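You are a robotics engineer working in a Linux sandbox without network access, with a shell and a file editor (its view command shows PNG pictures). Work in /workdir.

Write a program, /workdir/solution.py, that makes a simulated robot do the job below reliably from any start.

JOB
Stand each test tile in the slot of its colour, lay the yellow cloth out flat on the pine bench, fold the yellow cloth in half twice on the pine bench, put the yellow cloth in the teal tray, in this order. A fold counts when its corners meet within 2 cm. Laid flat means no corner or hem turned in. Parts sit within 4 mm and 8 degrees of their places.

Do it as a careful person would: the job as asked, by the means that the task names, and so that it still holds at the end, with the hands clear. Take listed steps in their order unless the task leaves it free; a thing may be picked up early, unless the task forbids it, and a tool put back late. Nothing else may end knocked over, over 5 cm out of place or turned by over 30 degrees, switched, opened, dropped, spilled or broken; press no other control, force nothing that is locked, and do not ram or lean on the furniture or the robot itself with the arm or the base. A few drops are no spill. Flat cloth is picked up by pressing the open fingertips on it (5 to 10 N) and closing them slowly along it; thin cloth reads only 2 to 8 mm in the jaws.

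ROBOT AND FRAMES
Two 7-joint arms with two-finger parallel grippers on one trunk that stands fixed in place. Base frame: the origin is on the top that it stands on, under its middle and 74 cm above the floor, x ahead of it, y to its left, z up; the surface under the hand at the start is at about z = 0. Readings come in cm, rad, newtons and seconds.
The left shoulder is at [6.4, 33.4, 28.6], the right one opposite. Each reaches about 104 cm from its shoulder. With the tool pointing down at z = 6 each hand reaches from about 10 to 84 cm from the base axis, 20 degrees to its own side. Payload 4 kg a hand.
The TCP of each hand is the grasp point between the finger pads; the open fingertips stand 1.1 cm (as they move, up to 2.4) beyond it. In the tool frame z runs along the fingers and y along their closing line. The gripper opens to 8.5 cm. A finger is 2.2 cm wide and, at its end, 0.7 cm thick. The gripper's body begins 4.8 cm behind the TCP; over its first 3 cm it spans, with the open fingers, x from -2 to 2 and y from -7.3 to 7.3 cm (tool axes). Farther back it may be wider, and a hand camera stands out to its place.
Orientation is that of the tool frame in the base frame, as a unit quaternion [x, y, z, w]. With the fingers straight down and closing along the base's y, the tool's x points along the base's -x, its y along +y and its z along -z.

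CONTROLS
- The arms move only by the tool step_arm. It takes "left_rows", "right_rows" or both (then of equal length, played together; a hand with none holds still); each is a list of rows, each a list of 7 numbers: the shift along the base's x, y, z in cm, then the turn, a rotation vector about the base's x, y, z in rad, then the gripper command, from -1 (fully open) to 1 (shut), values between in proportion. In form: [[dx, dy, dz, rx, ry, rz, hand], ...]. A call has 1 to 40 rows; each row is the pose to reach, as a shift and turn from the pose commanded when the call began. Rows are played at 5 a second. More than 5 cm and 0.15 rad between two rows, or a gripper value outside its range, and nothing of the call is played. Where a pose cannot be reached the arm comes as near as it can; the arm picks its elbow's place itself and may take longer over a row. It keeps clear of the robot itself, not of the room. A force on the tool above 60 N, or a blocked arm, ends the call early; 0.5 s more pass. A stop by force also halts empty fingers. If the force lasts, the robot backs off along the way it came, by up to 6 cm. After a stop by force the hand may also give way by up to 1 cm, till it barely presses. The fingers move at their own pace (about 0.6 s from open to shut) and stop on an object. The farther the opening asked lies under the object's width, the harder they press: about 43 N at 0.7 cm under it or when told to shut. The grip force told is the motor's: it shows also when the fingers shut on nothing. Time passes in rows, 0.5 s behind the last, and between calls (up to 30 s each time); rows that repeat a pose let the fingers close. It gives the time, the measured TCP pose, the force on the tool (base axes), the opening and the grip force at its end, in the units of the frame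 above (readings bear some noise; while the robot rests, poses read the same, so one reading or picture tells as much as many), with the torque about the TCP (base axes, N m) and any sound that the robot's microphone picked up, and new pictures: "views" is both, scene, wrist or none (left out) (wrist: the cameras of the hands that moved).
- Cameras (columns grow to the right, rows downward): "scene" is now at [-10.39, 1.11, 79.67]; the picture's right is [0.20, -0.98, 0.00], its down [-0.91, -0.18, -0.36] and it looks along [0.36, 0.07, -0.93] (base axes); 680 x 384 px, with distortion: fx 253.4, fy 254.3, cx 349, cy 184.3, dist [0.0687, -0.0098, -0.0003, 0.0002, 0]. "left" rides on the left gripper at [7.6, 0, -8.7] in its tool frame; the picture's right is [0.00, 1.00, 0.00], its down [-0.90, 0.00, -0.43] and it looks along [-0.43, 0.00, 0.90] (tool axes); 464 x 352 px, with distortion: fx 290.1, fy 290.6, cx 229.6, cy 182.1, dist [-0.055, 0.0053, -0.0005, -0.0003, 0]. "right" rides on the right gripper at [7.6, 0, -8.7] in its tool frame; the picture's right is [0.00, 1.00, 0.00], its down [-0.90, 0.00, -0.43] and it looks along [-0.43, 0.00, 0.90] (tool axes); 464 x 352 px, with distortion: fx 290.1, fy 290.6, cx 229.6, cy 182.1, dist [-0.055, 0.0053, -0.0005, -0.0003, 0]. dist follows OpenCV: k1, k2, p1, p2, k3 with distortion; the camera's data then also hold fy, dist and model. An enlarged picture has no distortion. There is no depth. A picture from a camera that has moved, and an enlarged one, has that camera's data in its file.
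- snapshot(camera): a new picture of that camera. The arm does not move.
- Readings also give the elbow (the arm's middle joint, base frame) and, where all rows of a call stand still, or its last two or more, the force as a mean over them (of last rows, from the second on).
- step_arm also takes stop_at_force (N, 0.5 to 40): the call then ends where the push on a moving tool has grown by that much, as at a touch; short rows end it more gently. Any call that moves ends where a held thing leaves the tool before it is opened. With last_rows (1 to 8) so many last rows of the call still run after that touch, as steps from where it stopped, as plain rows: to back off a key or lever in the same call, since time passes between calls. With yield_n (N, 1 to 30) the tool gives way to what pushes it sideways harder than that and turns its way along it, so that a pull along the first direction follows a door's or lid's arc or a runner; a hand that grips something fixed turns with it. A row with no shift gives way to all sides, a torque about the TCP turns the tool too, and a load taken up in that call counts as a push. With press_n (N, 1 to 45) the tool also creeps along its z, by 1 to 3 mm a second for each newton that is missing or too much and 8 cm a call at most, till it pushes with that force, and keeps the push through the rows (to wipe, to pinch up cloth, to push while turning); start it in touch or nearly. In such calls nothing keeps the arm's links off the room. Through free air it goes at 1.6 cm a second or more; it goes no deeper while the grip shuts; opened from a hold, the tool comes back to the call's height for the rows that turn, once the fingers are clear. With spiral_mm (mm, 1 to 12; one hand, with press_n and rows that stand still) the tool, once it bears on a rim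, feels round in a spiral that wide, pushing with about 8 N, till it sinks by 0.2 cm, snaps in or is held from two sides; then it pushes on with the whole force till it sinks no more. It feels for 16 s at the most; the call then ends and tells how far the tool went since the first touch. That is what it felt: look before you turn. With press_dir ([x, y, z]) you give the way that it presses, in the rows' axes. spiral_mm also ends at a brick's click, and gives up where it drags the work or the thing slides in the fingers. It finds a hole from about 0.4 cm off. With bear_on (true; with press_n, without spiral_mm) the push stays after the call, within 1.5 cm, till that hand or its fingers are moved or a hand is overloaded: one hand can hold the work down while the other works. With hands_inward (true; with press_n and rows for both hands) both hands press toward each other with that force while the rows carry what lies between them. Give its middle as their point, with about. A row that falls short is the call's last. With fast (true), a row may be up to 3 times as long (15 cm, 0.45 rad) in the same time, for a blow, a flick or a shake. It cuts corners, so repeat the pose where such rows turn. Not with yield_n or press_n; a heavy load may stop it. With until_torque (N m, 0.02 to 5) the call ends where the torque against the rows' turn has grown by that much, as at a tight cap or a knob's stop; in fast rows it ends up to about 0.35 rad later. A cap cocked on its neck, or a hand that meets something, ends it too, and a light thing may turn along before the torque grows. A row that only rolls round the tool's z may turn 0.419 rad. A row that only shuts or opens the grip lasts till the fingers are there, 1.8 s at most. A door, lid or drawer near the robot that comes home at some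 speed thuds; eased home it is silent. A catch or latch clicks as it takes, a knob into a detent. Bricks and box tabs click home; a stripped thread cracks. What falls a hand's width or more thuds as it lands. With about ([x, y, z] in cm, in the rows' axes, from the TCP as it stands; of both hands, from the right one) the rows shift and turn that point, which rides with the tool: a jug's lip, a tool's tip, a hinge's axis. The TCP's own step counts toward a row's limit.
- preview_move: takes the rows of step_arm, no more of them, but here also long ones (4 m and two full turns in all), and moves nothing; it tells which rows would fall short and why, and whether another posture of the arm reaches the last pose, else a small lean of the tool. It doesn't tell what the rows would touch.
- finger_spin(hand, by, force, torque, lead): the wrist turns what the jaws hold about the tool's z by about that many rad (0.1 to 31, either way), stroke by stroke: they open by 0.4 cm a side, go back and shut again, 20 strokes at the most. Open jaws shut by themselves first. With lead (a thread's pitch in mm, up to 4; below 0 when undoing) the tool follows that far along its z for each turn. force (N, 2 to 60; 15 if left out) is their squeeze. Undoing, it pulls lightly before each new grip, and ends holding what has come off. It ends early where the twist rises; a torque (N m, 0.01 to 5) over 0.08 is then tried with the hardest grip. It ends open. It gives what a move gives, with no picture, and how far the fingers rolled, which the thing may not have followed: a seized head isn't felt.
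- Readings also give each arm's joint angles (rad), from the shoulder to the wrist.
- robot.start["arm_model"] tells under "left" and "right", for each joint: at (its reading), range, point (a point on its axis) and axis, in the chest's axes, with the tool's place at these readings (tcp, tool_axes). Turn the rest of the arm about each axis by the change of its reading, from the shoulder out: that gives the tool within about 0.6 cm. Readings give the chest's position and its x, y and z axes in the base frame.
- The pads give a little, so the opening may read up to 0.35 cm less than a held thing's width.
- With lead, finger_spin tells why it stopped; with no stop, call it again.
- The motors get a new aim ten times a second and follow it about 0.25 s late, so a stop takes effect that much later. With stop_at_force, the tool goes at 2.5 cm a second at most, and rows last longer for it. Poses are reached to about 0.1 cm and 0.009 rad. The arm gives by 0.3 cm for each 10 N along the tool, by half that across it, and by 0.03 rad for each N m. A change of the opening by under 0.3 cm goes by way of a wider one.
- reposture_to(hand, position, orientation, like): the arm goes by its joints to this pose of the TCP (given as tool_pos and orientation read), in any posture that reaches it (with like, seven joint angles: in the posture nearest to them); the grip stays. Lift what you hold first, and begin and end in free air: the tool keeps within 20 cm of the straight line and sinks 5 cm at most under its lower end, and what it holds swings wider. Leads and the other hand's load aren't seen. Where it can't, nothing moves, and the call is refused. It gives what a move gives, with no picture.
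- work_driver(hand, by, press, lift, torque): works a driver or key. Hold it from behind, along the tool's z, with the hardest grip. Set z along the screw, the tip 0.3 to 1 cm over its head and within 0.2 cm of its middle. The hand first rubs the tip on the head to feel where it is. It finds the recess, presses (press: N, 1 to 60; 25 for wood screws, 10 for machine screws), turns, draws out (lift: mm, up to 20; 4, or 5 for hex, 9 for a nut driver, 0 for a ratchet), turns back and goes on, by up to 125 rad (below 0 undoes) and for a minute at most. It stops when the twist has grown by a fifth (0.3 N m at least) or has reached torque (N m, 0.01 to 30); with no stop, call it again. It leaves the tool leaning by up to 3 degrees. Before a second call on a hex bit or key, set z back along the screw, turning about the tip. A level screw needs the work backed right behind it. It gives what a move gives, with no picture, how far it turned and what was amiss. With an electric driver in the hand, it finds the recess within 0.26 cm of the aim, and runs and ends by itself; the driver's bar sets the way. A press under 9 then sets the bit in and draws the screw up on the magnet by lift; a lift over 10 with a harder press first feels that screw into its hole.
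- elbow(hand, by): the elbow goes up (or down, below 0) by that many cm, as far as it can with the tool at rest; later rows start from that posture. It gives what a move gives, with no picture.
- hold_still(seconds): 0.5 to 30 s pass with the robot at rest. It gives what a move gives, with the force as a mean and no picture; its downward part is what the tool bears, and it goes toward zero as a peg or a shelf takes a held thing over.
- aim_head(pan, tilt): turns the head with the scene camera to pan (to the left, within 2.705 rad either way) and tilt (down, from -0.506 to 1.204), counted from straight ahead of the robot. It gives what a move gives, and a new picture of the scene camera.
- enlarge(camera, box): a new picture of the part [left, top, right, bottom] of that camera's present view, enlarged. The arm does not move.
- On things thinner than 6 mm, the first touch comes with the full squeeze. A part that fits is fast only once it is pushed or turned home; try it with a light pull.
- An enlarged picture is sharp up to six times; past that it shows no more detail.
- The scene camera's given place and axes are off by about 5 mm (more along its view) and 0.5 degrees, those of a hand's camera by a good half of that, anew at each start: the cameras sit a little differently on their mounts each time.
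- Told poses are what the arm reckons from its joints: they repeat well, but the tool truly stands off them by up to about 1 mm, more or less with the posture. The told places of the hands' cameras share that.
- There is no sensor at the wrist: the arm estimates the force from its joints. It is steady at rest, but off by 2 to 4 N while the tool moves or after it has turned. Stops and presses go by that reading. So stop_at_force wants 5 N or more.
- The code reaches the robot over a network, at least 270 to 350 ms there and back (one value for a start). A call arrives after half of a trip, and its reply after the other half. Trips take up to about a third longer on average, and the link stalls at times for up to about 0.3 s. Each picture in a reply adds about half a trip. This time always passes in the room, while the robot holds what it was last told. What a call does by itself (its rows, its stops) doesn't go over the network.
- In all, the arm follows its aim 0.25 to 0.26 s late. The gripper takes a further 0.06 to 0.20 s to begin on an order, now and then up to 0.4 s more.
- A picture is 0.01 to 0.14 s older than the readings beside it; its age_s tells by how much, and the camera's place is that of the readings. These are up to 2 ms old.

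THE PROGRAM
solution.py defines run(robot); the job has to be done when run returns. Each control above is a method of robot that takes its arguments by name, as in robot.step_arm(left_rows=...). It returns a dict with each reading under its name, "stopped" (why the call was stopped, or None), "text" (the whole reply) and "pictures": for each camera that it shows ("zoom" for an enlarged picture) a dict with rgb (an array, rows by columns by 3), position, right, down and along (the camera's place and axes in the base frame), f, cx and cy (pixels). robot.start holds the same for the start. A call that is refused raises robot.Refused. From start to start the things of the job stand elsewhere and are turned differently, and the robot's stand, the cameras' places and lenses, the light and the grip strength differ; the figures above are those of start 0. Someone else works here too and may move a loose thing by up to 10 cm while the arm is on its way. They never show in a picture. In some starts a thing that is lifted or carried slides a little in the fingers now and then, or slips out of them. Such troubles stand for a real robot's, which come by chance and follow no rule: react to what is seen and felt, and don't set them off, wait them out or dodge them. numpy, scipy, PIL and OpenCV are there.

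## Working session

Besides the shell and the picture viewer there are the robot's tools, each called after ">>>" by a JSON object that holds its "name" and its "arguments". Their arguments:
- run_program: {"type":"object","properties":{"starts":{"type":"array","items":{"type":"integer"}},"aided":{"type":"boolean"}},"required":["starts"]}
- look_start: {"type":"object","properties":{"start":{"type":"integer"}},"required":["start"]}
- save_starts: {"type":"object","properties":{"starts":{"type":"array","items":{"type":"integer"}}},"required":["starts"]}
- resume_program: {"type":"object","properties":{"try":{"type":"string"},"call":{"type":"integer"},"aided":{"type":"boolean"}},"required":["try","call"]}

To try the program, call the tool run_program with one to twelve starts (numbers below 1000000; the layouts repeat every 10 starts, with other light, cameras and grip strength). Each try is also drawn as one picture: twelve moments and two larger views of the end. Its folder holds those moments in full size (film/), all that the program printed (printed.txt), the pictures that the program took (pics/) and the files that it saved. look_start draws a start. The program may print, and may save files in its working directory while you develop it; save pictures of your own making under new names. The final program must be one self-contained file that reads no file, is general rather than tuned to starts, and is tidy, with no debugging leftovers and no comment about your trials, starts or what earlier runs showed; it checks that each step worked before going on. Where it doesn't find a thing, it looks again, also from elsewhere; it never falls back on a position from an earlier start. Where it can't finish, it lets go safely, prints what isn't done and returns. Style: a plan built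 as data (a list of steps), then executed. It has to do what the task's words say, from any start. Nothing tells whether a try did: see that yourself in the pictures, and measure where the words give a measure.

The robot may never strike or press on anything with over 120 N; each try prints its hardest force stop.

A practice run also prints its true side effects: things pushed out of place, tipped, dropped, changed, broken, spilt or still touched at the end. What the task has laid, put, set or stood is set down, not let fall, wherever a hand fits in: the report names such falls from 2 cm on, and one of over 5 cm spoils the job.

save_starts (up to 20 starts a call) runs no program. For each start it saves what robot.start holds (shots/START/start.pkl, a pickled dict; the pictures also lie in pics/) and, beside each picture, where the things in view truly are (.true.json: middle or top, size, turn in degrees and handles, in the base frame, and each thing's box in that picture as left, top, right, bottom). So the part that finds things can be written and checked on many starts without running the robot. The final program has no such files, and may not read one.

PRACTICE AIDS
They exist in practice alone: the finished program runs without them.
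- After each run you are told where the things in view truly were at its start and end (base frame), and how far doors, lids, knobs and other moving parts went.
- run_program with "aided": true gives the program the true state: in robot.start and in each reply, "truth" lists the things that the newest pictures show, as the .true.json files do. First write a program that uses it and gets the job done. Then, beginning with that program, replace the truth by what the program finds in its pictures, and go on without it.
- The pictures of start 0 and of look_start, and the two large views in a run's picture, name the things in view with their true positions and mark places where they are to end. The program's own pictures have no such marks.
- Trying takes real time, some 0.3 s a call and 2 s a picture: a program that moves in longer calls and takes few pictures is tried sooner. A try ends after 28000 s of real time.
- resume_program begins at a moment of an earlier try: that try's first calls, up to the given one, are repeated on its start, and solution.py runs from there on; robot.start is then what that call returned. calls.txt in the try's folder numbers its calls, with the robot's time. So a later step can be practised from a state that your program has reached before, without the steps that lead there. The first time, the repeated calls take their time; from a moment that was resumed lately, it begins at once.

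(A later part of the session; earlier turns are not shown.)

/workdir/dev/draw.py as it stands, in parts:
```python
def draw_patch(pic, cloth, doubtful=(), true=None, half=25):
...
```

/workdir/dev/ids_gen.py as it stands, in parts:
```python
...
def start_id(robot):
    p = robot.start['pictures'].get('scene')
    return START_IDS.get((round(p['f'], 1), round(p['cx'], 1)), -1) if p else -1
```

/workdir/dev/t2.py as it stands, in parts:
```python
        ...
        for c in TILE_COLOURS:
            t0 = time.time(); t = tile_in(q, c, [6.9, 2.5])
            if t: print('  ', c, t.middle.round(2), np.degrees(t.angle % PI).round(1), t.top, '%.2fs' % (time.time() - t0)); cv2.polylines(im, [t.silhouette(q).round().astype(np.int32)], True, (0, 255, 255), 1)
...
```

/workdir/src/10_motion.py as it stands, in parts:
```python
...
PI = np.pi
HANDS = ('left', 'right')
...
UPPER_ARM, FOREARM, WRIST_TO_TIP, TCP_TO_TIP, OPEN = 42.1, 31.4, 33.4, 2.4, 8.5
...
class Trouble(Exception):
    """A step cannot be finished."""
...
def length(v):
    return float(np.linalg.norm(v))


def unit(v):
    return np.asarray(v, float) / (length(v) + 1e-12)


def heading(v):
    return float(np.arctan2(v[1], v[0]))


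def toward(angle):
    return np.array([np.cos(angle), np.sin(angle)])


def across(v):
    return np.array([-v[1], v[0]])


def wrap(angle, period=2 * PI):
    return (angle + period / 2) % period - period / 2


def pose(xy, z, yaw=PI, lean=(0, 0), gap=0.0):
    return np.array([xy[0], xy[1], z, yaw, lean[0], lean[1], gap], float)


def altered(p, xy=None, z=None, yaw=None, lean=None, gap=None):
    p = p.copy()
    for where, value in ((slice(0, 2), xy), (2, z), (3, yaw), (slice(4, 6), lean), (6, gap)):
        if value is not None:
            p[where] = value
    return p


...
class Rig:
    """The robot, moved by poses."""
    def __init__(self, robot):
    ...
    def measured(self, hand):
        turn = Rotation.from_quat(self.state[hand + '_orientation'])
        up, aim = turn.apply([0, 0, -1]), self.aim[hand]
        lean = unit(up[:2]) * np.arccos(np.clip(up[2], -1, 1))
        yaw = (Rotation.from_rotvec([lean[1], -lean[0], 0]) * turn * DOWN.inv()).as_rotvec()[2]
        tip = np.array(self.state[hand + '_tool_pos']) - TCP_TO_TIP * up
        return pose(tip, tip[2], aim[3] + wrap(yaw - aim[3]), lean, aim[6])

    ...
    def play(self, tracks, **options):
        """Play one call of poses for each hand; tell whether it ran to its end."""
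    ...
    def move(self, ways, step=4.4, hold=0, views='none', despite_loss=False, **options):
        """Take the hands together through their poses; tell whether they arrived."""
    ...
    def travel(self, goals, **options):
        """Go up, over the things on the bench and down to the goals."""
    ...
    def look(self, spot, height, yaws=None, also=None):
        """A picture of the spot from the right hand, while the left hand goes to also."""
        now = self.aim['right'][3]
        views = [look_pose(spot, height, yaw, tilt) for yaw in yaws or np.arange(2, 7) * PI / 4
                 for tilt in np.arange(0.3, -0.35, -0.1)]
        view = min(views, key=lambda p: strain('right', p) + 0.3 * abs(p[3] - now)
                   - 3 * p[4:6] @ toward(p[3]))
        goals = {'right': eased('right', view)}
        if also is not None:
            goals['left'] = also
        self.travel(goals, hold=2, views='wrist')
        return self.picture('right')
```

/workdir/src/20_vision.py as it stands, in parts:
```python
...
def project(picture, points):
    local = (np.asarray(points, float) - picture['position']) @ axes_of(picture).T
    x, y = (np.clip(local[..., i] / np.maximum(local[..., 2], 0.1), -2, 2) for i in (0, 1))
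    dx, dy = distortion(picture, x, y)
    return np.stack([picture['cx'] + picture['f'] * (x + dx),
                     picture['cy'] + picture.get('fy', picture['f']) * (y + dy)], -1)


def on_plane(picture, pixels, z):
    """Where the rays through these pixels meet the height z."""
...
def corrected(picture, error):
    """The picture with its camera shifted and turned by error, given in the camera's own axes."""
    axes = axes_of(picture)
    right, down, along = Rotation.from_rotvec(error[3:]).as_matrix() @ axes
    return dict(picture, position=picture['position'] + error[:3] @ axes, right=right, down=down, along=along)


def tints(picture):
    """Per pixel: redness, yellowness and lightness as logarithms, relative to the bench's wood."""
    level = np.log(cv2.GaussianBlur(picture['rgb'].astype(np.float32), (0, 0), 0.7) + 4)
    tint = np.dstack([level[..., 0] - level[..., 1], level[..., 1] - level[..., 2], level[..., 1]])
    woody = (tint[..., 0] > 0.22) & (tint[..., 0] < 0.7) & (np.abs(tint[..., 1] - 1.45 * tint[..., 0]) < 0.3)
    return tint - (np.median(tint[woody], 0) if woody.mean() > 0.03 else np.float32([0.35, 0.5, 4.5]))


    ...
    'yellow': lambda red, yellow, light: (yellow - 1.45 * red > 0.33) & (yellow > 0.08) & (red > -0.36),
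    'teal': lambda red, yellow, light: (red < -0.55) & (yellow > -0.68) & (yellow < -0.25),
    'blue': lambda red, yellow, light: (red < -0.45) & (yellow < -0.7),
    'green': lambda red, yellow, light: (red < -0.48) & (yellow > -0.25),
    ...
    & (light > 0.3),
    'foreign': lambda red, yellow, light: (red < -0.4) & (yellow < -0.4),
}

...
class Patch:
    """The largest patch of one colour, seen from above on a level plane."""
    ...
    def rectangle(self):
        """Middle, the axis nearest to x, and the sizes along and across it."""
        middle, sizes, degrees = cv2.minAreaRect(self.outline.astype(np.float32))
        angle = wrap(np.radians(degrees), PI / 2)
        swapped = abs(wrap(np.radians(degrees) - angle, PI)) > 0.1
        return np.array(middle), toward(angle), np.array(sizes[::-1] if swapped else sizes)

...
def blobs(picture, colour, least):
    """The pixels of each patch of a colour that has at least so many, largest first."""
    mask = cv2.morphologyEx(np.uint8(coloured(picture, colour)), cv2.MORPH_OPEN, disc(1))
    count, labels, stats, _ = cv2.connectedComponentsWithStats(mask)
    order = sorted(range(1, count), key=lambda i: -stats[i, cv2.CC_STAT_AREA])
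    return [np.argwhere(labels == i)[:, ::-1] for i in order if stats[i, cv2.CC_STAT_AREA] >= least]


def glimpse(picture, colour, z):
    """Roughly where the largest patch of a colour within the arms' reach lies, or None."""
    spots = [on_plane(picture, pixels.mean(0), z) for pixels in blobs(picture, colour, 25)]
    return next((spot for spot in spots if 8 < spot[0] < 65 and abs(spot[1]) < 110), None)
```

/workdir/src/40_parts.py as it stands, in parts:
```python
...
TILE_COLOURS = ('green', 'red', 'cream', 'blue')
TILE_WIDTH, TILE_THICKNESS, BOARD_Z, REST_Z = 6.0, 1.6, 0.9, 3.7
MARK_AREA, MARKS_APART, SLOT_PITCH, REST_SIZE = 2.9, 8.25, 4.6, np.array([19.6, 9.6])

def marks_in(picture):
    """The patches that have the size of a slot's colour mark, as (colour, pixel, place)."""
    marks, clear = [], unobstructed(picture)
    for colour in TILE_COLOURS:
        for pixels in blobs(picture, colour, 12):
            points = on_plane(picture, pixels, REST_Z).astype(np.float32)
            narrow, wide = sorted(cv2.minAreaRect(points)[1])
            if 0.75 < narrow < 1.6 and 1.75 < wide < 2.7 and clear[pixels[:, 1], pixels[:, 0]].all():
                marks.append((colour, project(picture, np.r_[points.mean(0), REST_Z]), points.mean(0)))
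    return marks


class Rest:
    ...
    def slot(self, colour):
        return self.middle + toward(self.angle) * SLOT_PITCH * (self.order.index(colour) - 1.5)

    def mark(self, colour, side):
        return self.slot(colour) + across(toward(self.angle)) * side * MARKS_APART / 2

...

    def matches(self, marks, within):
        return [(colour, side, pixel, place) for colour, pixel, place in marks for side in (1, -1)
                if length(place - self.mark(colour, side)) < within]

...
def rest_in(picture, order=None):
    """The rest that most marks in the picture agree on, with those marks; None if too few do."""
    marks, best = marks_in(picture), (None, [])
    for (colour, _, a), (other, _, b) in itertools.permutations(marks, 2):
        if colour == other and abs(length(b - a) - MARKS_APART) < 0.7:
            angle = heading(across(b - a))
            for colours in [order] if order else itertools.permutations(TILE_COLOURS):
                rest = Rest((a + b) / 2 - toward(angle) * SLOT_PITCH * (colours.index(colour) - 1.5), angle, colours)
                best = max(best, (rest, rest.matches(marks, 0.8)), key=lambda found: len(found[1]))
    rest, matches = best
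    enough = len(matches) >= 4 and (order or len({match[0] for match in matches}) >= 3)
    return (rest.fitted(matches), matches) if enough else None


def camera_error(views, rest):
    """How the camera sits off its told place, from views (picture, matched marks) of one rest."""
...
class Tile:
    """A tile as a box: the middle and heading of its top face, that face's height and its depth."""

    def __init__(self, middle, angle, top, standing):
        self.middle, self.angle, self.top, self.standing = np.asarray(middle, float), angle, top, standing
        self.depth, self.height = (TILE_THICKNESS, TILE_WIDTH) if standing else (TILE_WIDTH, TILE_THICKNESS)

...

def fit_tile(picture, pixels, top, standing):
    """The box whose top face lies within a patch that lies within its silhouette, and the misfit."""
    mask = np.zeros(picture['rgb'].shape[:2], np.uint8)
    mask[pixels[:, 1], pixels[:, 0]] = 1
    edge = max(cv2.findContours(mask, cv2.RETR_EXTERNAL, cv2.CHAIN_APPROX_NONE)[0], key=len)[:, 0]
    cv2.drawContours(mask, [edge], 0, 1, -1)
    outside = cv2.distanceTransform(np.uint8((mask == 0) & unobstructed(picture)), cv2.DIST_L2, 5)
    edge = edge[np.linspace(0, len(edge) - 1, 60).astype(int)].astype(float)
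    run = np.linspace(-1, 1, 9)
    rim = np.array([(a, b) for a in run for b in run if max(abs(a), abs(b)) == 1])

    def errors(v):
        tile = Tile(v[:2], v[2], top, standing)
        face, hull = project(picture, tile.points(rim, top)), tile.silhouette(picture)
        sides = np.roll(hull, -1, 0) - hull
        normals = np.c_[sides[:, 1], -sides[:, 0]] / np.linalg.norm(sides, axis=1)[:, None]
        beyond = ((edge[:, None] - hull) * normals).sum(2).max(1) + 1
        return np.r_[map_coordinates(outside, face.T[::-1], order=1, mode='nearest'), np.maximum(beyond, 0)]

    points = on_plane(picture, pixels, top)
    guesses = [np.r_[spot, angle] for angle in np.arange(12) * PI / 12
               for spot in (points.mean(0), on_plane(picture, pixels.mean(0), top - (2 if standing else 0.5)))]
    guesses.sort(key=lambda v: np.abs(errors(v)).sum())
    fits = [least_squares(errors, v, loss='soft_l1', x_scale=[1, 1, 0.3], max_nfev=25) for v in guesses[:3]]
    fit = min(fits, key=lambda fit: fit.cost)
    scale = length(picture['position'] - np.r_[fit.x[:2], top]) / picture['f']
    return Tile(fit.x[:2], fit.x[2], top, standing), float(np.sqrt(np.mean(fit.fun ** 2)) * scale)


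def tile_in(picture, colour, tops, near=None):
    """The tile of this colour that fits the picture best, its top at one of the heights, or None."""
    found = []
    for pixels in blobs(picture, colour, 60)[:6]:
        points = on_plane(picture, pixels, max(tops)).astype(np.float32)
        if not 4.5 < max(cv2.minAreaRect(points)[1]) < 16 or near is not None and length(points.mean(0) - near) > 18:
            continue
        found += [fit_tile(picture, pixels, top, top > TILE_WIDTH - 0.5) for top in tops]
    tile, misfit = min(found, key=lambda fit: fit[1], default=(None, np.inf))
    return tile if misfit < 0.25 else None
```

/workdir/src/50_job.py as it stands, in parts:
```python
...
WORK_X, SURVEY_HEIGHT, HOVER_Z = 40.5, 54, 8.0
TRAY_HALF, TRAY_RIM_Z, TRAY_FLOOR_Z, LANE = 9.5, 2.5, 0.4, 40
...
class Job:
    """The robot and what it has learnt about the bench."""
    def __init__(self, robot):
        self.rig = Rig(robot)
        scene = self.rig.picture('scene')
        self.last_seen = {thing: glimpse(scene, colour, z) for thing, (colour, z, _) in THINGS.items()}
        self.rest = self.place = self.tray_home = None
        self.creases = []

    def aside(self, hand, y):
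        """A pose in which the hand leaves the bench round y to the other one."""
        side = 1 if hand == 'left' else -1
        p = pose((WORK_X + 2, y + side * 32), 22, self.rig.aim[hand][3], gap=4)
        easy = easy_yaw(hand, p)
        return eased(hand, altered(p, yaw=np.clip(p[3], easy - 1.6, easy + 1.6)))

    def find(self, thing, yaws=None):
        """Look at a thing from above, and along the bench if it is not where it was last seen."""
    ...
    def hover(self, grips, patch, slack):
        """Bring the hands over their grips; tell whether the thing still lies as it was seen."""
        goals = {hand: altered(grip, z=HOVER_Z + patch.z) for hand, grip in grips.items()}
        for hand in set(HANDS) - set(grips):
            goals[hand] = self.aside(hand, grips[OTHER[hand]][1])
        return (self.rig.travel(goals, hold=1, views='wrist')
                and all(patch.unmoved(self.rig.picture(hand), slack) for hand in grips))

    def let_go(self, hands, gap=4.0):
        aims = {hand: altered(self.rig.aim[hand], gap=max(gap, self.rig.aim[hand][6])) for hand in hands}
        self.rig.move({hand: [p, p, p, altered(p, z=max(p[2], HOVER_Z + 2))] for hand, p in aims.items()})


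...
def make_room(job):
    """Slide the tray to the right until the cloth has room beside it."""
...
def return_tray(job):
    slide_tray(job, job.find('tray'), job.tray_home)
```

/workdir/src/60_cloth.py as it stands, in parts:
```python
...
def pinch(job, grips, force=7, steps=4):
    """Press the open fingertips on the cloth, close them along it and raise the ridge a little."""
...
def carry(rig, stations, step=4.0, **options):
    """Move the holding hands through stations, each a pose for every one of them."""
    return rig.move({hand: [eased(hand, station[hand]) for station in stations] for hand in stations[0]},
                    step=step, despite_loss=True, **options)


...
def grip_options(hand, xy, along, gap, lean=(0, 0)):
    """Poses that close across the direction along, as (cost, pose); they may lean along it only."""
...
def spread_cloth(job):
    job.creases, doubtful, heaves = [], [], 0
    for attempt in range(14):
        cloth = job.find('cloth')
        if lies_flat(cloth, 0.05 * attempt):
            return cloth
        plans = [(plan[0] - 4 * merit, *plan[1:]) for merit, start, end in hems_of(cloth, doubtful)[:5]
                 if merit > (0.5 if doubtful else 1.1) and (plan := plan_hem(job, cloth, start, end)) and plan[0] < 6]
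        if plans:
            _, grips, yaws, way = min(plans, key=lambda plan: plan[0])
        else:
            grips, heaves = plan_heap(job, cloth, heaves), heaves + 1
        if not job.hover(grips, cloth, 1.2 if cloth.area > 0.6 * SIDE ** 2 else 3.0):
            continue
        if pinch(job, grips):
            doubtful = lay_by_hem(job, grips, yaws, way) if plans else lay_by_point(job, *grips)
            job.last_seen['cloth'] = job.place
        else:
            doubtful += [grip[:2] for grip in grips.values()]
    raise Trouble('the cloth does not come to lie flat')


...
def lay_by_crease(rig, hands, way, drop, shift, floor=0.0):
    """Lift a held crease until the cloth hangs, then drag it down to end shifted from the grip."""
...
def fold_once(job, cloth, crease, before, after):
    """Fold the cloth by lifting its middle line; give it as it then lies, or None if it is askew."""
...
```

View /workdir/tmp/m.png

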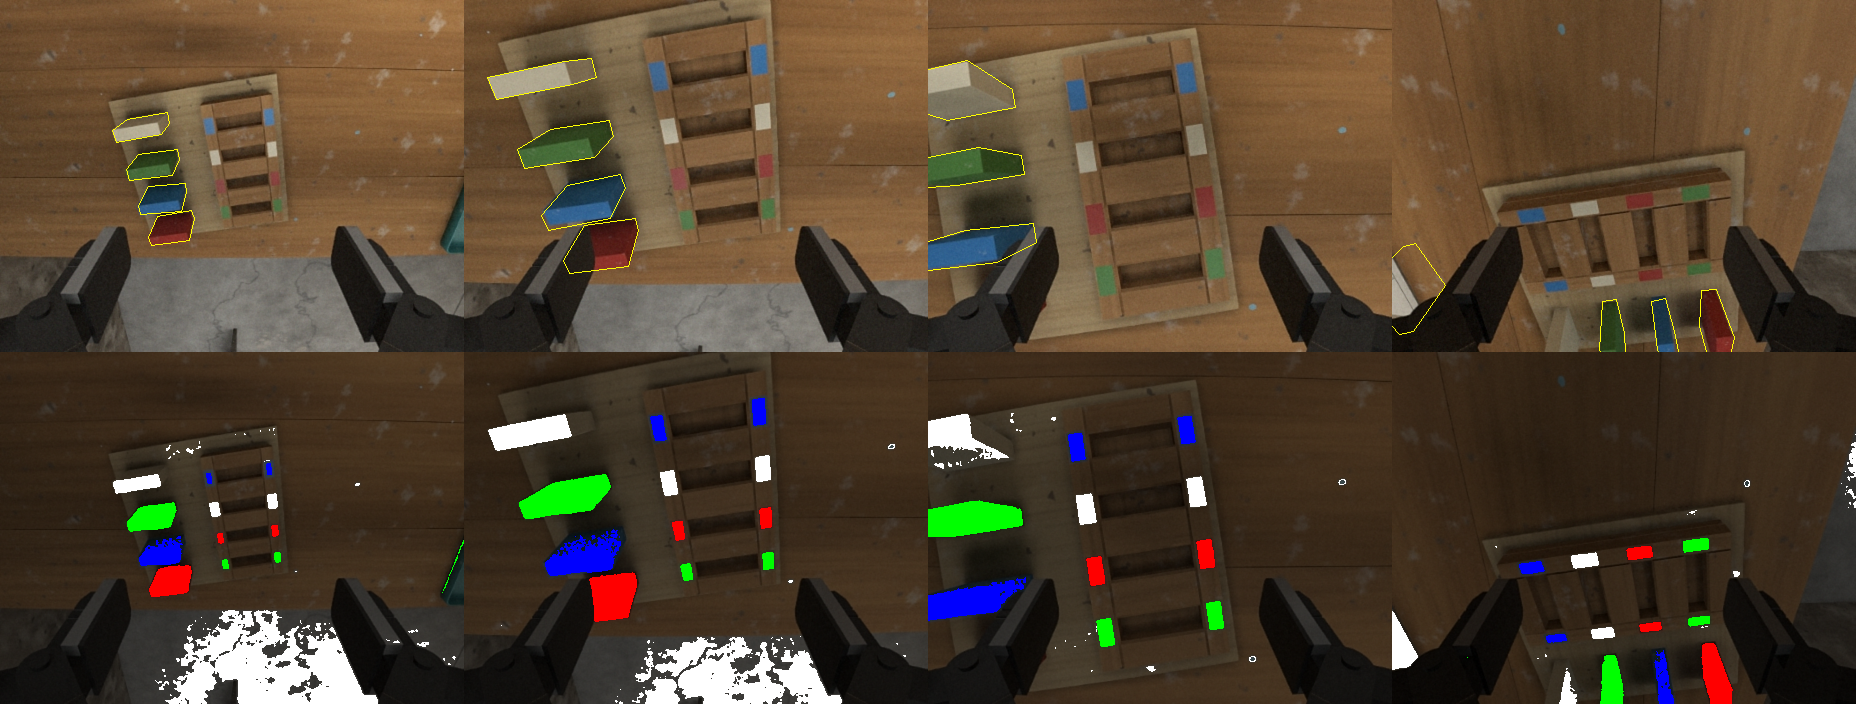

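```bash
cd /workdir && cat > dev/t3.py <<'EOF'
exec(open('/workdir/dev/t2.py').read().split("if __name__")[0])
import pickle
acc = {}
for i in range(20):
    s = pickle.load(open(f'shots/{i}/start.pkl', 'rb'))
    for c in ['scene', 'left', 'right']:
        p = dict(s['pictures'][c]); p['position'] = np.array(p['position']); t = tints(p)
        for th in json.load(open(f'shots/{i}/pics/000_{c}.true.json'))['things']:
            n = th['name']
            if n in ('teal tray', 'blue work shorts', 'yellow cloth') or 'tile' in n:
                ctr = np.array(th['centre'])
                if c == 'scene' and 'tile' in n: continue
                pts = ctr + np.random.uniform(-1, 1, (200, 3)) * ([7, 7, 0] if 'tray' in n else [0.4, 1, 2] if 'tile' in n else [2, 2, 0])
                uv = project(p, pts).round().astype(int); ok = (uv[:, 0] >= 0) & (uv[:, 0] < t.shape[1]) & (uv[:, 1] >= 0) & (uv[:, 1] < (t.shape[0] if c == 'scene' else 215))
                if ok.sum() > 50: acc.setdefault((n, c), []).append(np.percentile(t[uv[ok, 1], uv[ok, 0]], [15, 50, 85], axis=0))
for k, v in sorted(acc.items()):
    v = np.array(v); print(k, len(v), *['%s %.2f [%.2f %.2f]' % (n, np.median(v[:, 1, j]), np.percentile(v[:, 0, j], 10), np.percentile(v[:, 2, j], 90)) for j, n in enumerate('ryl')])
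for i in range(20):
    s = pickle.load(open(f'shots/{i}/start.pkl', 'rb')); out = []
    for c, col in [('scene', 'yellow'), ('scene', 'teal'), ('scene', 'red'), ('scene', 'green'), ('right', 'red'), ('right', 'green')]:
        p = dict(s['pictures'][c]); p['position'] = np.array(p['position']); g = glimpse(p, col, 3); out.append(None if g is None else g.round().astype(int).tolist())
    print(i, out)
EOF
python3 dev/t3.py
```

```text
('blue work shorts', 'left') 20 r -0.51 [-0.57 -0.43] y -0.68 [-0.72 -0.59] l -0.21 [-0.47 -0.03]
('blue work shorts', 'scene') 20 r -0.54 [-0.58 -0.50] y -0.70 [-0.73 -0.64] l -0.02 [-0.39 0.14]
('cream test tile', 'right') 13 r -0.22 [-0.29 -0.15] y -0.25 [-0.34 -0.14] l 0.31 [0.00 0.84]
('teal tray', 'left') 17 r -0.75 [-0.92 -0.59] y -0.45 [-0.48 -0.44] l 0.23 [0.07 0.38]
('teal tray', 'scene') 17 r -0.86 [-1.00 -0.62] y -0.46 [-0.49 -0.43] l 0.45 [0.09 0.70]
('yellow cloth', 'left') 2 r -0.11 [-0.12 -0.09] y 0.61 [0.51 0.67] l 0.32 [0.15 0.46]
('yellow cloth', 'right') 1 r -0.12 [-0.14 -0.09] y 0.59 [0.36 0.66] l 0.34 [0.08 0.40]
('yellow cloth', 'scene') 20 r -0.14 [-0.17 -0.10] y 0.42 [0.22 0.60] l 0.59 [0.33 0.77]
0 [[22, -13], [46, -17], [50, -77], [39, -78], [51, -76], [39, -78]]
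1 [[24, -28], [47, -30], [47, -93], None, [46, -92], [35, -91]]
2 [[23, -12], [45, -17], [49, -76], [38, -74], [50, -76], [38, -75]]
3 [[22, -13], [46, -14], [51, -75], [39, -74], [53, -74], [40, -74]]
4 [[21, -27], [44, -32], [47, -89], None, [8, -61], [38, -89]]
5 [[23, -14], [46, -18], [46, -82], [36, -76], [45, -79], [34, -73]]
6 [[22, -13], [44, -18], [50, -76], [39, -75], [53, -74], [40, -74]]
7 [[22, -12], [44, -16], [49, -74], [38, -75], [51, -76], [39, -77]]
8 [[22, -28], [44, -34], [48, -91], None, [42, -73], [39, -91]]
9 [[23, -12], [46, -17], [46, -76], None, [48, -78], [35, -77]]
10 [[22, -12], [45, -16], [49, -73], [38, -75], [50, -75], [38, -77]]
11 [[22, -28], [45, -31], [45, -93], None, [48, -91], [36, -90]]
12 [[23, -13], [45, -18], [50, -78], [38, -76], [49, -77], [37, -75]]
13 [[23, -12], [47, -14], [51, -75], [40, -74], [53, -74], [40, -73]]
14 [[22, -28], [44, -33], [48, -90], None, [13, -77], [36, -89]]
15 [[22, -12], [44, -17], [45, -79], [35, -70], [45, -80], [34, -74]]
16 [[21, -12], [43, -17], [50, -74], [39, -73], [52, -75], [40, -74]]
17 [[22, -14], [46, -18], [51, -79], [40, -80], [51, -76], [39, -77]]
18 [[22, -29], [45, -35], [48, -93], None, [50, -91], [38, -90]]
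19 [[22, -13], [45, -19], [46, -78], [35, -75], [48, -78], [35, -76]]
```

```bash
cd /workdir && python3 - <<'EOF'
s=open('src/20_vision.py').read()
s=s.replace("(red < -0.55) & (yellow > -0.68) & (yellow < -0.25)","(red < -0.5) & (yellow > -0.57) & (yellow < -0.28)")
s=s.replace("(red < -0.45) & (yellow < -0.7),","(red < -0.38) & (yellow < -0.55),")
s=s.replace("    'foreign': lambda red, yellow, light: (red < -0.4) & (yellow < -0.4),\n","")
open('src/20_vision.py','w').write(s)
s=open('src/50_job.py').read()
s=s.replace("'foreign'","'blue'")
s=s.replace("        self.rest = self.place","        self.tile_hints = [spot for colour in ('red', 'green') if (spot := glimpse(scene, colour, REST_Z)) is not None]\n        self.rest = self.place")
open('src/50_job.py','w').write(s)
s=open('src/40_parts.py').read()
s=s.replace("""            if 0.75 < narrow < 1.6 and 1.75 < wide < 2.7 and""","""            blur = 2.5 * length(picture['position'] - np.r_[points[0], REST_Z]) / picture['f']
            if 1.0 - blur < narrow < 1.6 and 2.05 - blur < wide < 2.7 and""")
s=s.replace("len({match[0] for match in matches}) >= 3)","len({match[0] for match in matches}) == 4)")
s=s.replace("MARK_AREA, MARKS_APART, SLOT_PITCH, REST_SIZE = 2.9, 8.25","MARKS_APART, SLOT_PITCH, REST_SIZE = 8.25")
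s=s.replace("def fit_tile(picture, pixels, top, standing):","def fit_tile(picture, pixels, top, marks):")
s=s.replace("""    edge = edge[np.linspace(0, len(edge) - 1, 60).astype(int)].astype(float)
""","""    for mark in marks:
        clear = np.linalg.norm(on_plane(picture, edge, REST_Z) - mark, axis=1) > 1.6
        edge = edge[clear] if clear.sum() > 20 else edge
    edge = edge[np.linspace(0, len(edge) - 1, 60).astype(int)].astype(float)
""")
s=s.replace("def __init__(self, middle, angle, top, standing):\n        self.middle, self.angle, self.top, self.standing = np.asarray(middle, float), angle, top, standing\n        self.depth, self.height = (TILE_THICKNESS, TILE_WIDTH) if standing else","def __init__(self, middle, angle, top):\n        self.middle, self.angle, self.top = np.asarray(middle, float), angle, top\n        self.standing = top > TILE_WIDTH - 0.5\n        self.depth, self.height = (TILE_THICKNESS, TILE_WIDTH) if self.standing else")
s=s.replace("Tile(v[:2], v[2], top, standing)","Tile(v[:2], v[2], top)").replace("Tile(fit.x[:2], fit.x[2], top, standing)","Tile(fit.x[:2], fit.x[2], top)")
s=s.replace("top - (2 if standing else 0.5)))]","top * 0.7))]")
s=s.replace("/ np.linalg.norm(sides, axis=1)[:, None]","/ (np.linalg.norm(sides, axis=1)[:, None] + 1e-9)")
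old=s[s.index("def tile_in("):]
new='''def tile_in(picture, colour, rest, near, within):
    """The tile of this colour that fits the picture best within a distance of a spot, or None."""
    marks, found = [rest.mark(colour, side) for side in (1, -1)], []
    for pixels in blobs(picture, colour, 60)[:8]:
        points = on_plane(picture, pixels, REST_Z + 1).astype(np.float32)
        spot = points.mean(0)
        if 4.5 < max(cv2.minAreaRect(points)[1]) < 17 and length(spot - near) < within and spot[0] < BENCH_EDGE_X + 2:
            if rest.covers(spot, 0):
                tops = [SLOT_FLOOR_Z + TILE_WIDTH, REST_Z + TILE_WIDTH, REST_Z + TILE_THICKNESS]
            else:
                tops = [BOARD_Z + TILE_WIDTH, TILE_WIDTH, BOARD_Z + TILE_THICKNESS, TILE_THICKNESS]
            for rank, top in enumerate(tops):
                tile, misfit = fit_tile(picture, pixels, top, marks)
                found.append((misfit + 0.01 * rank, tile))
                if misfit < 0.04:
                    break
    misfit, tile = min(found, key=lambda fit: fit[0], default=(np.inf, None))
    return tile if misfit < 0.25 else None


'''
s=s.replace(old,new)
s=s.replace("    def matches(self","""    def covers(self, spot, margin):
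        axis = toward(self.angle)
        return (np.abs([(spot - self.middle) @ axis, (spot - self.middle) @ across(axis)]) < REST_SIZE / 2 + margin).all()

    def matches(self""")
s=s.replace("BOARD_Z, REST_Z = 6.0, 1.6, 0.9, 3.7","= 6.0, 1.6\nBOARD_Z, SLOT_FLOOR_Z, REST_Z, BENCH_EDGE_X = 0.9, 0.9, 3.7, 57.5").replace("TILE_THICKNESS, = 6.0","TILE_THICKNESS = 6.0")
open('src/40_parts.py','w').write(s)
EOF
cat > src/55_tiles.py <<'EOF'
# ---------------------------------------------------------------- placing the tiles

TILE_GRIP_DEPTH, TILE_GAP = 2.6, 3.4
TILE_HANG = TILE_WIDTH - TILE_GRIP_DEPTH


def find_rest(job):
    """Find the rest and, from views of it from three sides, how the right camera sits."""
    rig = job.rig
    for y in [hint[1] + 6 for hint in job.tile_hints[:1]] + [-70, -40, -90, -10]:
        views, spot = [], np.array([WORK_X, y])
        for yaw, height in ((0, 42), (PI, 36), (PI / 2, 29)):
            picture = rig.look(spot, height, [yaw], job.aside('left', spot[1] + 50))
            found = rest_in(picture, job.rest and job.rest.order)
            if found:
                job.rest, spot = found[0], found[0].middle
                views.append((picture, found[1]))
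        error = camera_error(views, job.rest) if len(views) > 1 else None
        if error is not None:
            rig.camera_error = error
            job.rest = (rest_in(corrected(views[-1][0], error), job.rest.order) or [job.rest])[0]
            return
    raise Trouble('the rest with its slots is not to be seen')


def rest_unmoved(job, picture, least):
    return len(job.rest.matches(marks_in(picture), 0.35)) >= least


def tile_yaw(angle):
    """The yaw that closes the fingers across a tile of this heading."""
    return PI / 2 + wrap(angle - PI / 2, PI)


def survey_tile(job, colour):
    """Look at the rest and round it until the tile is seen."""
    for height, turn in ((38, 0), (50, 0), (44, PI / 2), (44, -PI / 2)):
        spot = job.rest.middle + (job.tiles_at - job.rest.middle) / 2 if job.tiles_at is not None else job.rest.middle
        picture = job.rig.look(spot, height + 6 * (job.tiles_at is None), [tile_yaw(job.rest.angle + PI / 2) + turn])
        if not rest_unmoved(job, picture, 4):
            found = rest_in(picture, job.rest.order)
            if not found:
                continue
            job.rest = found[0]
        tile = tile_in(picture, colour, job.rest, job.rest.middle, 32)
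        if tile:
            return tile
    raise Trouble(f'the {colour} tile is not to be seen')


def is_seated(rest, colour, tile):
    return (abs(tile.top - SLOT_FLOOR_Z - TILE_WIDTH) < 0.1 and length(tile.middle - rest.slot(colour)) < 0.5
            and abs(wrap(tile.angle - rest.angle - PI / 2, PI)) < 0.14)


def holds_tile(rig):
    return abs(rig.gap('right') - TILE_THICKNESS) < 0.45


def pick_tile(job, colour, tile):
    """Look again from just above a standing tile and grip its top; give the grip, or None."""
    rig = job.rig
    above = pose(tile.middle, tile.top + 5, tile_yaw(tile.angle), gap=OPEN)
    if not rig.move({'right': above}, hold=2, views='wrist'):
        return None
    near = tile_in(rig.picture('right'), colour, job.rest, tile.middle, 6)
    if not near or not near.standing or length(near.middle - tile.middle) > 1.5:
        return None
    grip = pose(near.middle, near.top - TILE_GRIP_DEPTH, tile_yaw(near.angle), gap=TILE_GAP)
    rig.move({'right': [altered(grip, z=near.top + z) for z in (4.5, 4, 3, 2, 1)]})
    if rig.move({'right': grip}, step=0.9):
        rig.move({'right': altered(grip, gap=0)}, hold=1)
        if holds_tile(rig):
            return altered(grip, gap=0)
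    job.let_go(['right'], TILE_GAP)
    return None


def lower_tile(rig, floor):
    """Lower the held tile until it bears; tell whether it came down to the floor."""
    rig.move({'right': altered(rig.aim['right'], z=floor + TILE_HANG - 0.2)}, step=0.5, stop_at_force=8)
    return rig.measured('right')[2] < floor + TILE_HANG + 0.5


def seat_tile(job, colour, grip):
    """Carry the held tile over the others and lower it into its slot, or else put it back."""
    rig, rest = job.rig, job.rest
    over = BOARD_Z + TILE_WIDTH + 0.8 + TILE_HANG
    above = pose(rest.slot(colour), REST_Z + 0.7 + TILE_HANG, tile_yaw(rest.angle + PI / 2))
    rig.move({'right': [altered(grip, z=over), altered(grip, z=over + 0.1), altered(above, z=over + 0.1),
                        altered(above, z=over)]}, step=2.2, hold=1, views='wrist')
    if holds_tile(rig):
        if rest_unmoved(job, rig.picture('right'), 2):
            rig.move({'right': above}, step=1.5, views='wrist')
            if lower_tile(rig, SLOT_FLOOR_Z):
                return job.let_go(['right'], 2.6)
            rig.play({'right': [rig.aim['right']] * 3}, press_n=10, spiral_mm=5)
            if holds_tile(rig) and lower_tile(rig, SLOT_FLOOR_Z):
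                return job.let_go(['right'], 2.6)
        rig.move({'right': [altered(rig.aim['right'], z=over), altered(grip, z=over), altered(grip, z=grip[2] + 1.2)]}, step=2.2)
        lower_tile(rig, grip[2] - TILE_HANG)
    job.let_go(['right'], TILE_GAP)


def place_tile(job, colour):
    for _ in range(6):
        tile = survey_tile(job, colour)
        if is_seated(job.rest, colour, tile):
            return
        if not tile.standing:
            raise Trouble(f'the {colour} tile lies flat')
        if job.tiles_at is None:
            job.tiles_at = tile.middle
        grip = pick_tile(job, colour, tile)
        if grip is not None:
            seat_tile(job, colour, grip)
    raise Trouble(f'the {colour} tile does not go into its slot')


EOF
python3 - <<'EOF'
s=open('/workdir/src/50_job.py').read()
s=s.replace("self.rest = self.place =","self.rest = self.tiles_at = self.place =")
open('/workdir/src/50_job.py','w').write(s)
s=open('/workdir/src/10_motion.py').read()
s=s.replace("""        self.travel(goals, hold=2, views='wrist')
        return self.picture('right')""","""        if any(length(goal - self.aim[hand]) > 0.01 for hand, goal in goals.items()):
            self.travel(goals, hold=2, views='wrist')
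        return self.picture('right')""")
open('/workdir/src/10_motion.py','w').write(s)
EOF
cat > dev/hooks.py <<'EOF'
# ---- dev hooks
import json as _json, traceback as _tb, time as _time
_LOG = open('log.txt', 'w')
def log(*a):
    print(*a, file=_LOG, flush=True)
_TRUTH = {}
def true_corners():
    t = _TRUTH.get('yellow cloth'); return np.array(t['own_corners']) if t else None
def cloth_text():
    t = _TRUTH.get('yellow cloth')
    if not t: return ''
    c = np.array(t['own_corners']); d = lambda i, j: np.linalg.norm(c[i] - c[j])
    return 'open %.2f sides %s diag %.1f %.1f z %s' % (t['lies_open'], [round(float(d(i, (i + 1) % 4)), 1) for i in range(4)], d(0, 2), d(1, 3), c[:, 2].tolist())
_call = Rig.call
def _logged(self, control, **k):
    r = _call(self, control, **k); self.n = getattr(self, 'n', 0) + 1
    for t in r.get('truth') or []:
        old = _TRUTH.get(t['name']); _TRUTH[t['name']] = t
        if old and 'centre' in t and t['name'] != 'yellow cloth' and (length(np.subtract(t['centre'], old['centre'])) > 0.15 or t.get('tilt') != old.get('tilt')):
            log('      moved', t['name'], old['centre'], '->', t['centre'], t.get('yaw'), t.get('tilt'))
    who = [f.name for f in _tb.extract_stack() if f.name not in ('_logged', 'play', 'move', 'travel', 'wrapper', '<module>', '<lambda>')][-2:]
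    c = true_corners()
    log('#%d %.1f' % (self.n, self.state['t']), '/'.join(who), *['%s%s g%.2f F%.0f' % (h[0], self.measured(h)[:6].round(1).tolist(), self.gap(h), self.state[h + '_wrist_force'][2]) for h in HANDS if h + '_rows' in k],
        c.tolist() if c is not None and who[-1] in ('pinch', 'carry', 'release', 'stow', 'look') else '', 'STOP ' + r['stopped'][:110] if r.get('stopped') else '')
    if 'short' in (r.get('text') or '') or 'spiral_mm' in k: log('      TEXT', [l for l in r['text'].split('\n') if 'short' in l or ':' not in l[:26]])
    return r
Rig.call = _logged
_find = Job.find
def _found(self, thing, yaws=None):
    p = _find(self, thing, yaws); r = p.rectangle()
    if thing == 'cloth':
        self.k = getattr(self, 'k', 0) + 1
        cv2.imwrite('c%02d.png' % self.k, draw_patch(p.picture, p, true=true_corners(), half=22))
        log('== cloth', self.k, 't', self.rig.state['t'], r[0].round(1), r[2].round(1), 'misfit', np.round(misfit(p), 1), cloth_text())
    else: log('== tray', r[0].round(2), round(np.degrees(heading(r[1])), 1), r[2].round(1), _TRUTH.get('teal tray', {}).get('centre'), _TRUTH.get('teal tray', {}).get('yaw'))
    return p
Job.find = _found
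def _spy(name, show):
    f = globals()[name]
    def wrapper(*a, **k):
        t0 = _time.process_time(); r = f(*a, **k); log('   >', name, show(r, *a), '(%.1fs)' % (_time.process_time() - t0)); return r
    globals()[name] = wrapper
_spy('tile_in', lambda t, p, c, *a: (c, t and (t.middle.round(2).tolist(), round(float(np.degrees(t.angle % PI)), 1), t.top), [_TRUTH.get(c + ' test tile', {}).get(k) for k in ('centre', 'yaw', 'tilt')]))
_spy('rest_in', lambda r, *a: (r and (r[0].middle.round(2).tolist(), round(float(np.degrees(r[0].angle)), 1), len(r[1])), [_TRUTH.get('curing rest', {}).get(k) for k in ('centre', 'yaw')]))
_spy('camera_error', lambda r, *a: r if r is None else r.round(4).tolist())
_spy('rest_unmoved', lambda r, *a: r)
_un = Patch.unmoved
def _unm(self, p, slack):
    r = _un(self, p, slack)
    if not r: log('   > MOVED?', self.colour)
    return r
Patch.unmoved = _unm
EOF
cat > dev/x1.py <<'EOF'
def stow(job, cloth, variant):
    rig = job.rig
    tray = job.find('tray'); goal, taxis, _ = tray.rectangle()
    middle, u2, sizes = cloth.rectangle(); u1 = across(u2); d = unit(u1 + u2)
    spot, way, gap, force = {0: (middle, u2, 8.0, 10), 1: (middle, across(d), 8.0, 10), 2: (middle + sizes[0] / 2 * u2 + sizes[1] / 2 * u1 - 4.3 * d, d, 4.0, 8),
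                      3: (middle + (sizes[0] / 2 - 4.3) * u2, u2, 7.0, 10), 4: (middle + (sizes[1] / 2 - 4.3) * u1, u1, 7.0, 10), 5: (middle, u1, 6.0, 12)}[variant]
    grip = min(grip_options('right', spot, across(way), gap), key=lambda o: o[0] + 0.3 * abs(o[1][3] - PI))[1]
    job.hover({'right': grip}, cloth, 1.0)
    if not pinch(job, {'right': grip}, force, 6): return
    if variant in (0, 1, 5):
        held = rig.aim['right'].copy(); end = altered(held, xy=goal + held[:2] - middle)
        carry(rig, [{'right': p} for p in (altered(held, z=9), altered(end, z=9))], step=2.5, views='wrist')
        carry(rig, [{'right': altered(end, z=1.2)}], step=1.5)
        rig.play({'right': [altered(rig.aim['right'], gap=g) for g in [0] * 5 + list(np.linspace(1, gap, 6))]}, press_n=6)
        job.let_go(['right'], gap)
    else:
        drop = {2: 13.3, 3: 6.2, 4: 6.2}[variant]
        lay_by_crease(rig, ['right'], way, drop, goal - middle - way * (gap / 2 - 0.7), TRAY_FLOOR_Z)
    job.last_seen['cloth'] = goal
    job.find('cloth')

def run(robot):
    global RELEASE_Z, FOLD2_GAP, FOLD2_FORCE, FOLD2_STEPS, FOLD2_INSET
    n = start_id(robot) % 12
    RELEASE_Z = [1.2, 2.5, 4.0][n % 3]
    FOLD2_GAP, FOLD2_FORCE, FOLD2_STEPS, FOLD2_INSET = [(7, 10, 6, 2.4), (7, 16, 6, 2.4), (5.5, 12, 5, 2.4), (8, 14, 4, 2.0)][n // 3]
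    log('variant', n, RELEASE_Z, FOLD2_GAP, FOLD2_FORCE, n % 6)
    job = Job(robot)
    try:
        find_rest(job)
        for colour in TILE_COLOURS: place_tile(job, colour)
    except Exception as e:
        log(_tb.format_exc()); print('tiles:', repr(e)); job.let_go(['right'])
    try:
        make_room(job); log('place', job.place)
        cloth = spread_cloth(job); print('flat', job.k, job.rig.state['t'], cloth_text())
        globals()['has_shape'] = lambda *a: True
        cloth = fold_once(job, cloth, first_crease, [SIDE, SIDE], [SIDE, SIDE / 2]); print('fold1', cloth_text())
        cloth = fold_once(job, cloth, second_crease, [SIDE, SIDE / 2], [SIDE / 2, SIDE / 2]); print('fold2', FOLD2_GAP, FOLD2_FORCE, cloth_text())
        stow(job, cloth, n % 6); print('stow', n % 6, cloth_text())
        return_tray(job)
    except Exception as e:
        log(_tb.format_exc()); print('cloth:', repr(e))
EOF
sed -i 's/for attempt in range(14):/for attempt in range(MAXTRY):/' src/60_cloth.py
cat > dev/build.sh <<'EOF'
#!/bin/bash
# dev/build.sh extra...   (no args: the final program)
cd /workdir
if [ $# = 0 ]; then cat src/*.py > solution.py; else cat src/*.py dev/ids_gen.py dev/draw.py dev/hooks.py "$@" > solution.py; fi
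python3 -m py_compile solution.py && python3 -m pyflakes solution.py 2>/dev/null | head
EOF
chmod +x dev/build.sh; echo "MAXTRY = 7" >> dev/x1.py; dev/build.sh dev/x1.py; python3 --version; python3 -m pyflakes --version
python3 - <<'EOF'
import re
s=open('/workdir/dev/t2.py').read()
s=s.replace("tile_in(q, c, [6.9, 2.5])","tile_in(q, c, rest, rest.middle, 32)")
open('/workdir/dev/t2.py','w').write(s)
EOF
python3 dev/t2.py | head -26
```

```text
Python 3.13.15
(array([ 38.57, -63.94]), np.float64(8.8), ('blue', 'cream', 'red', 'green'), 7)
(array([ 38.63, -63.84]), np.float64(8.9), ('blue', 'cream', 'red', 'green'), 8)
(array([ 38.72, -63.82]), np.float64(-171.0), ('green', 'red', 'cream', 'blue'), 8)
(array([ 38.77, -63.66]), np.float64(8.8), ('blue', 'cream', 'red', 'green'), 7)
[-0.08877649 -0.00224863  0.12566415  0.00470022 -0.00527577 -0.00370002]
rest (array([ 38.8, -63.8]), np.float64(8.6))
   green [ 38.04 -76.93] 96.9 6.9 0.28s
   red [ 49.   -75.27] 99.7 6.9 0.29s
   cream [ 32.53 -77.89] 99.1 6.9 0.31s
   blue [ 43.67 -76.17] 97.2 6.9 0.24s
rest (array([ 38.78, -63.78]), np.float64(8.8))
   green [ 37.99 -77.01] 97.9 6.9 0.34s
   red [ 49.07 -75.47] 98.6 6.9 0.08s
   cream [ 32.45 -77.89] 98.7 6.9 0.97s
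   blue [ 43.63 -76.23] 98.1 6.9 0.08s
rest (array([ 38.81, -63.78]), np.float64(-171.3))
   green [ 38.04 -77.12] 99.5 6.9 0.09s
   cream [ 32.54 -78.09] 99.8 6.9 0.11s
   blue [ 43.58 -76.27] 98.0 6.9 0.11s
rest (array([ 38.8 , -63.78]), np.float64(8.6))
   green [ 38.01 -76.91] 99.2 6.9 0.09s
   red [ 48.9  -74.04] 94.4 6.9 0.09s
   cream [ 17.63 -69.09] 105.0 6.9 0.05s
   blue [ 44.02 -77.23] 107.0 6.0 0.20s
creamtop [-0.26 -0.29  0.61]
creamside [-0.17 -0.14  0.18]
python3.13: No module named pyflakes
```

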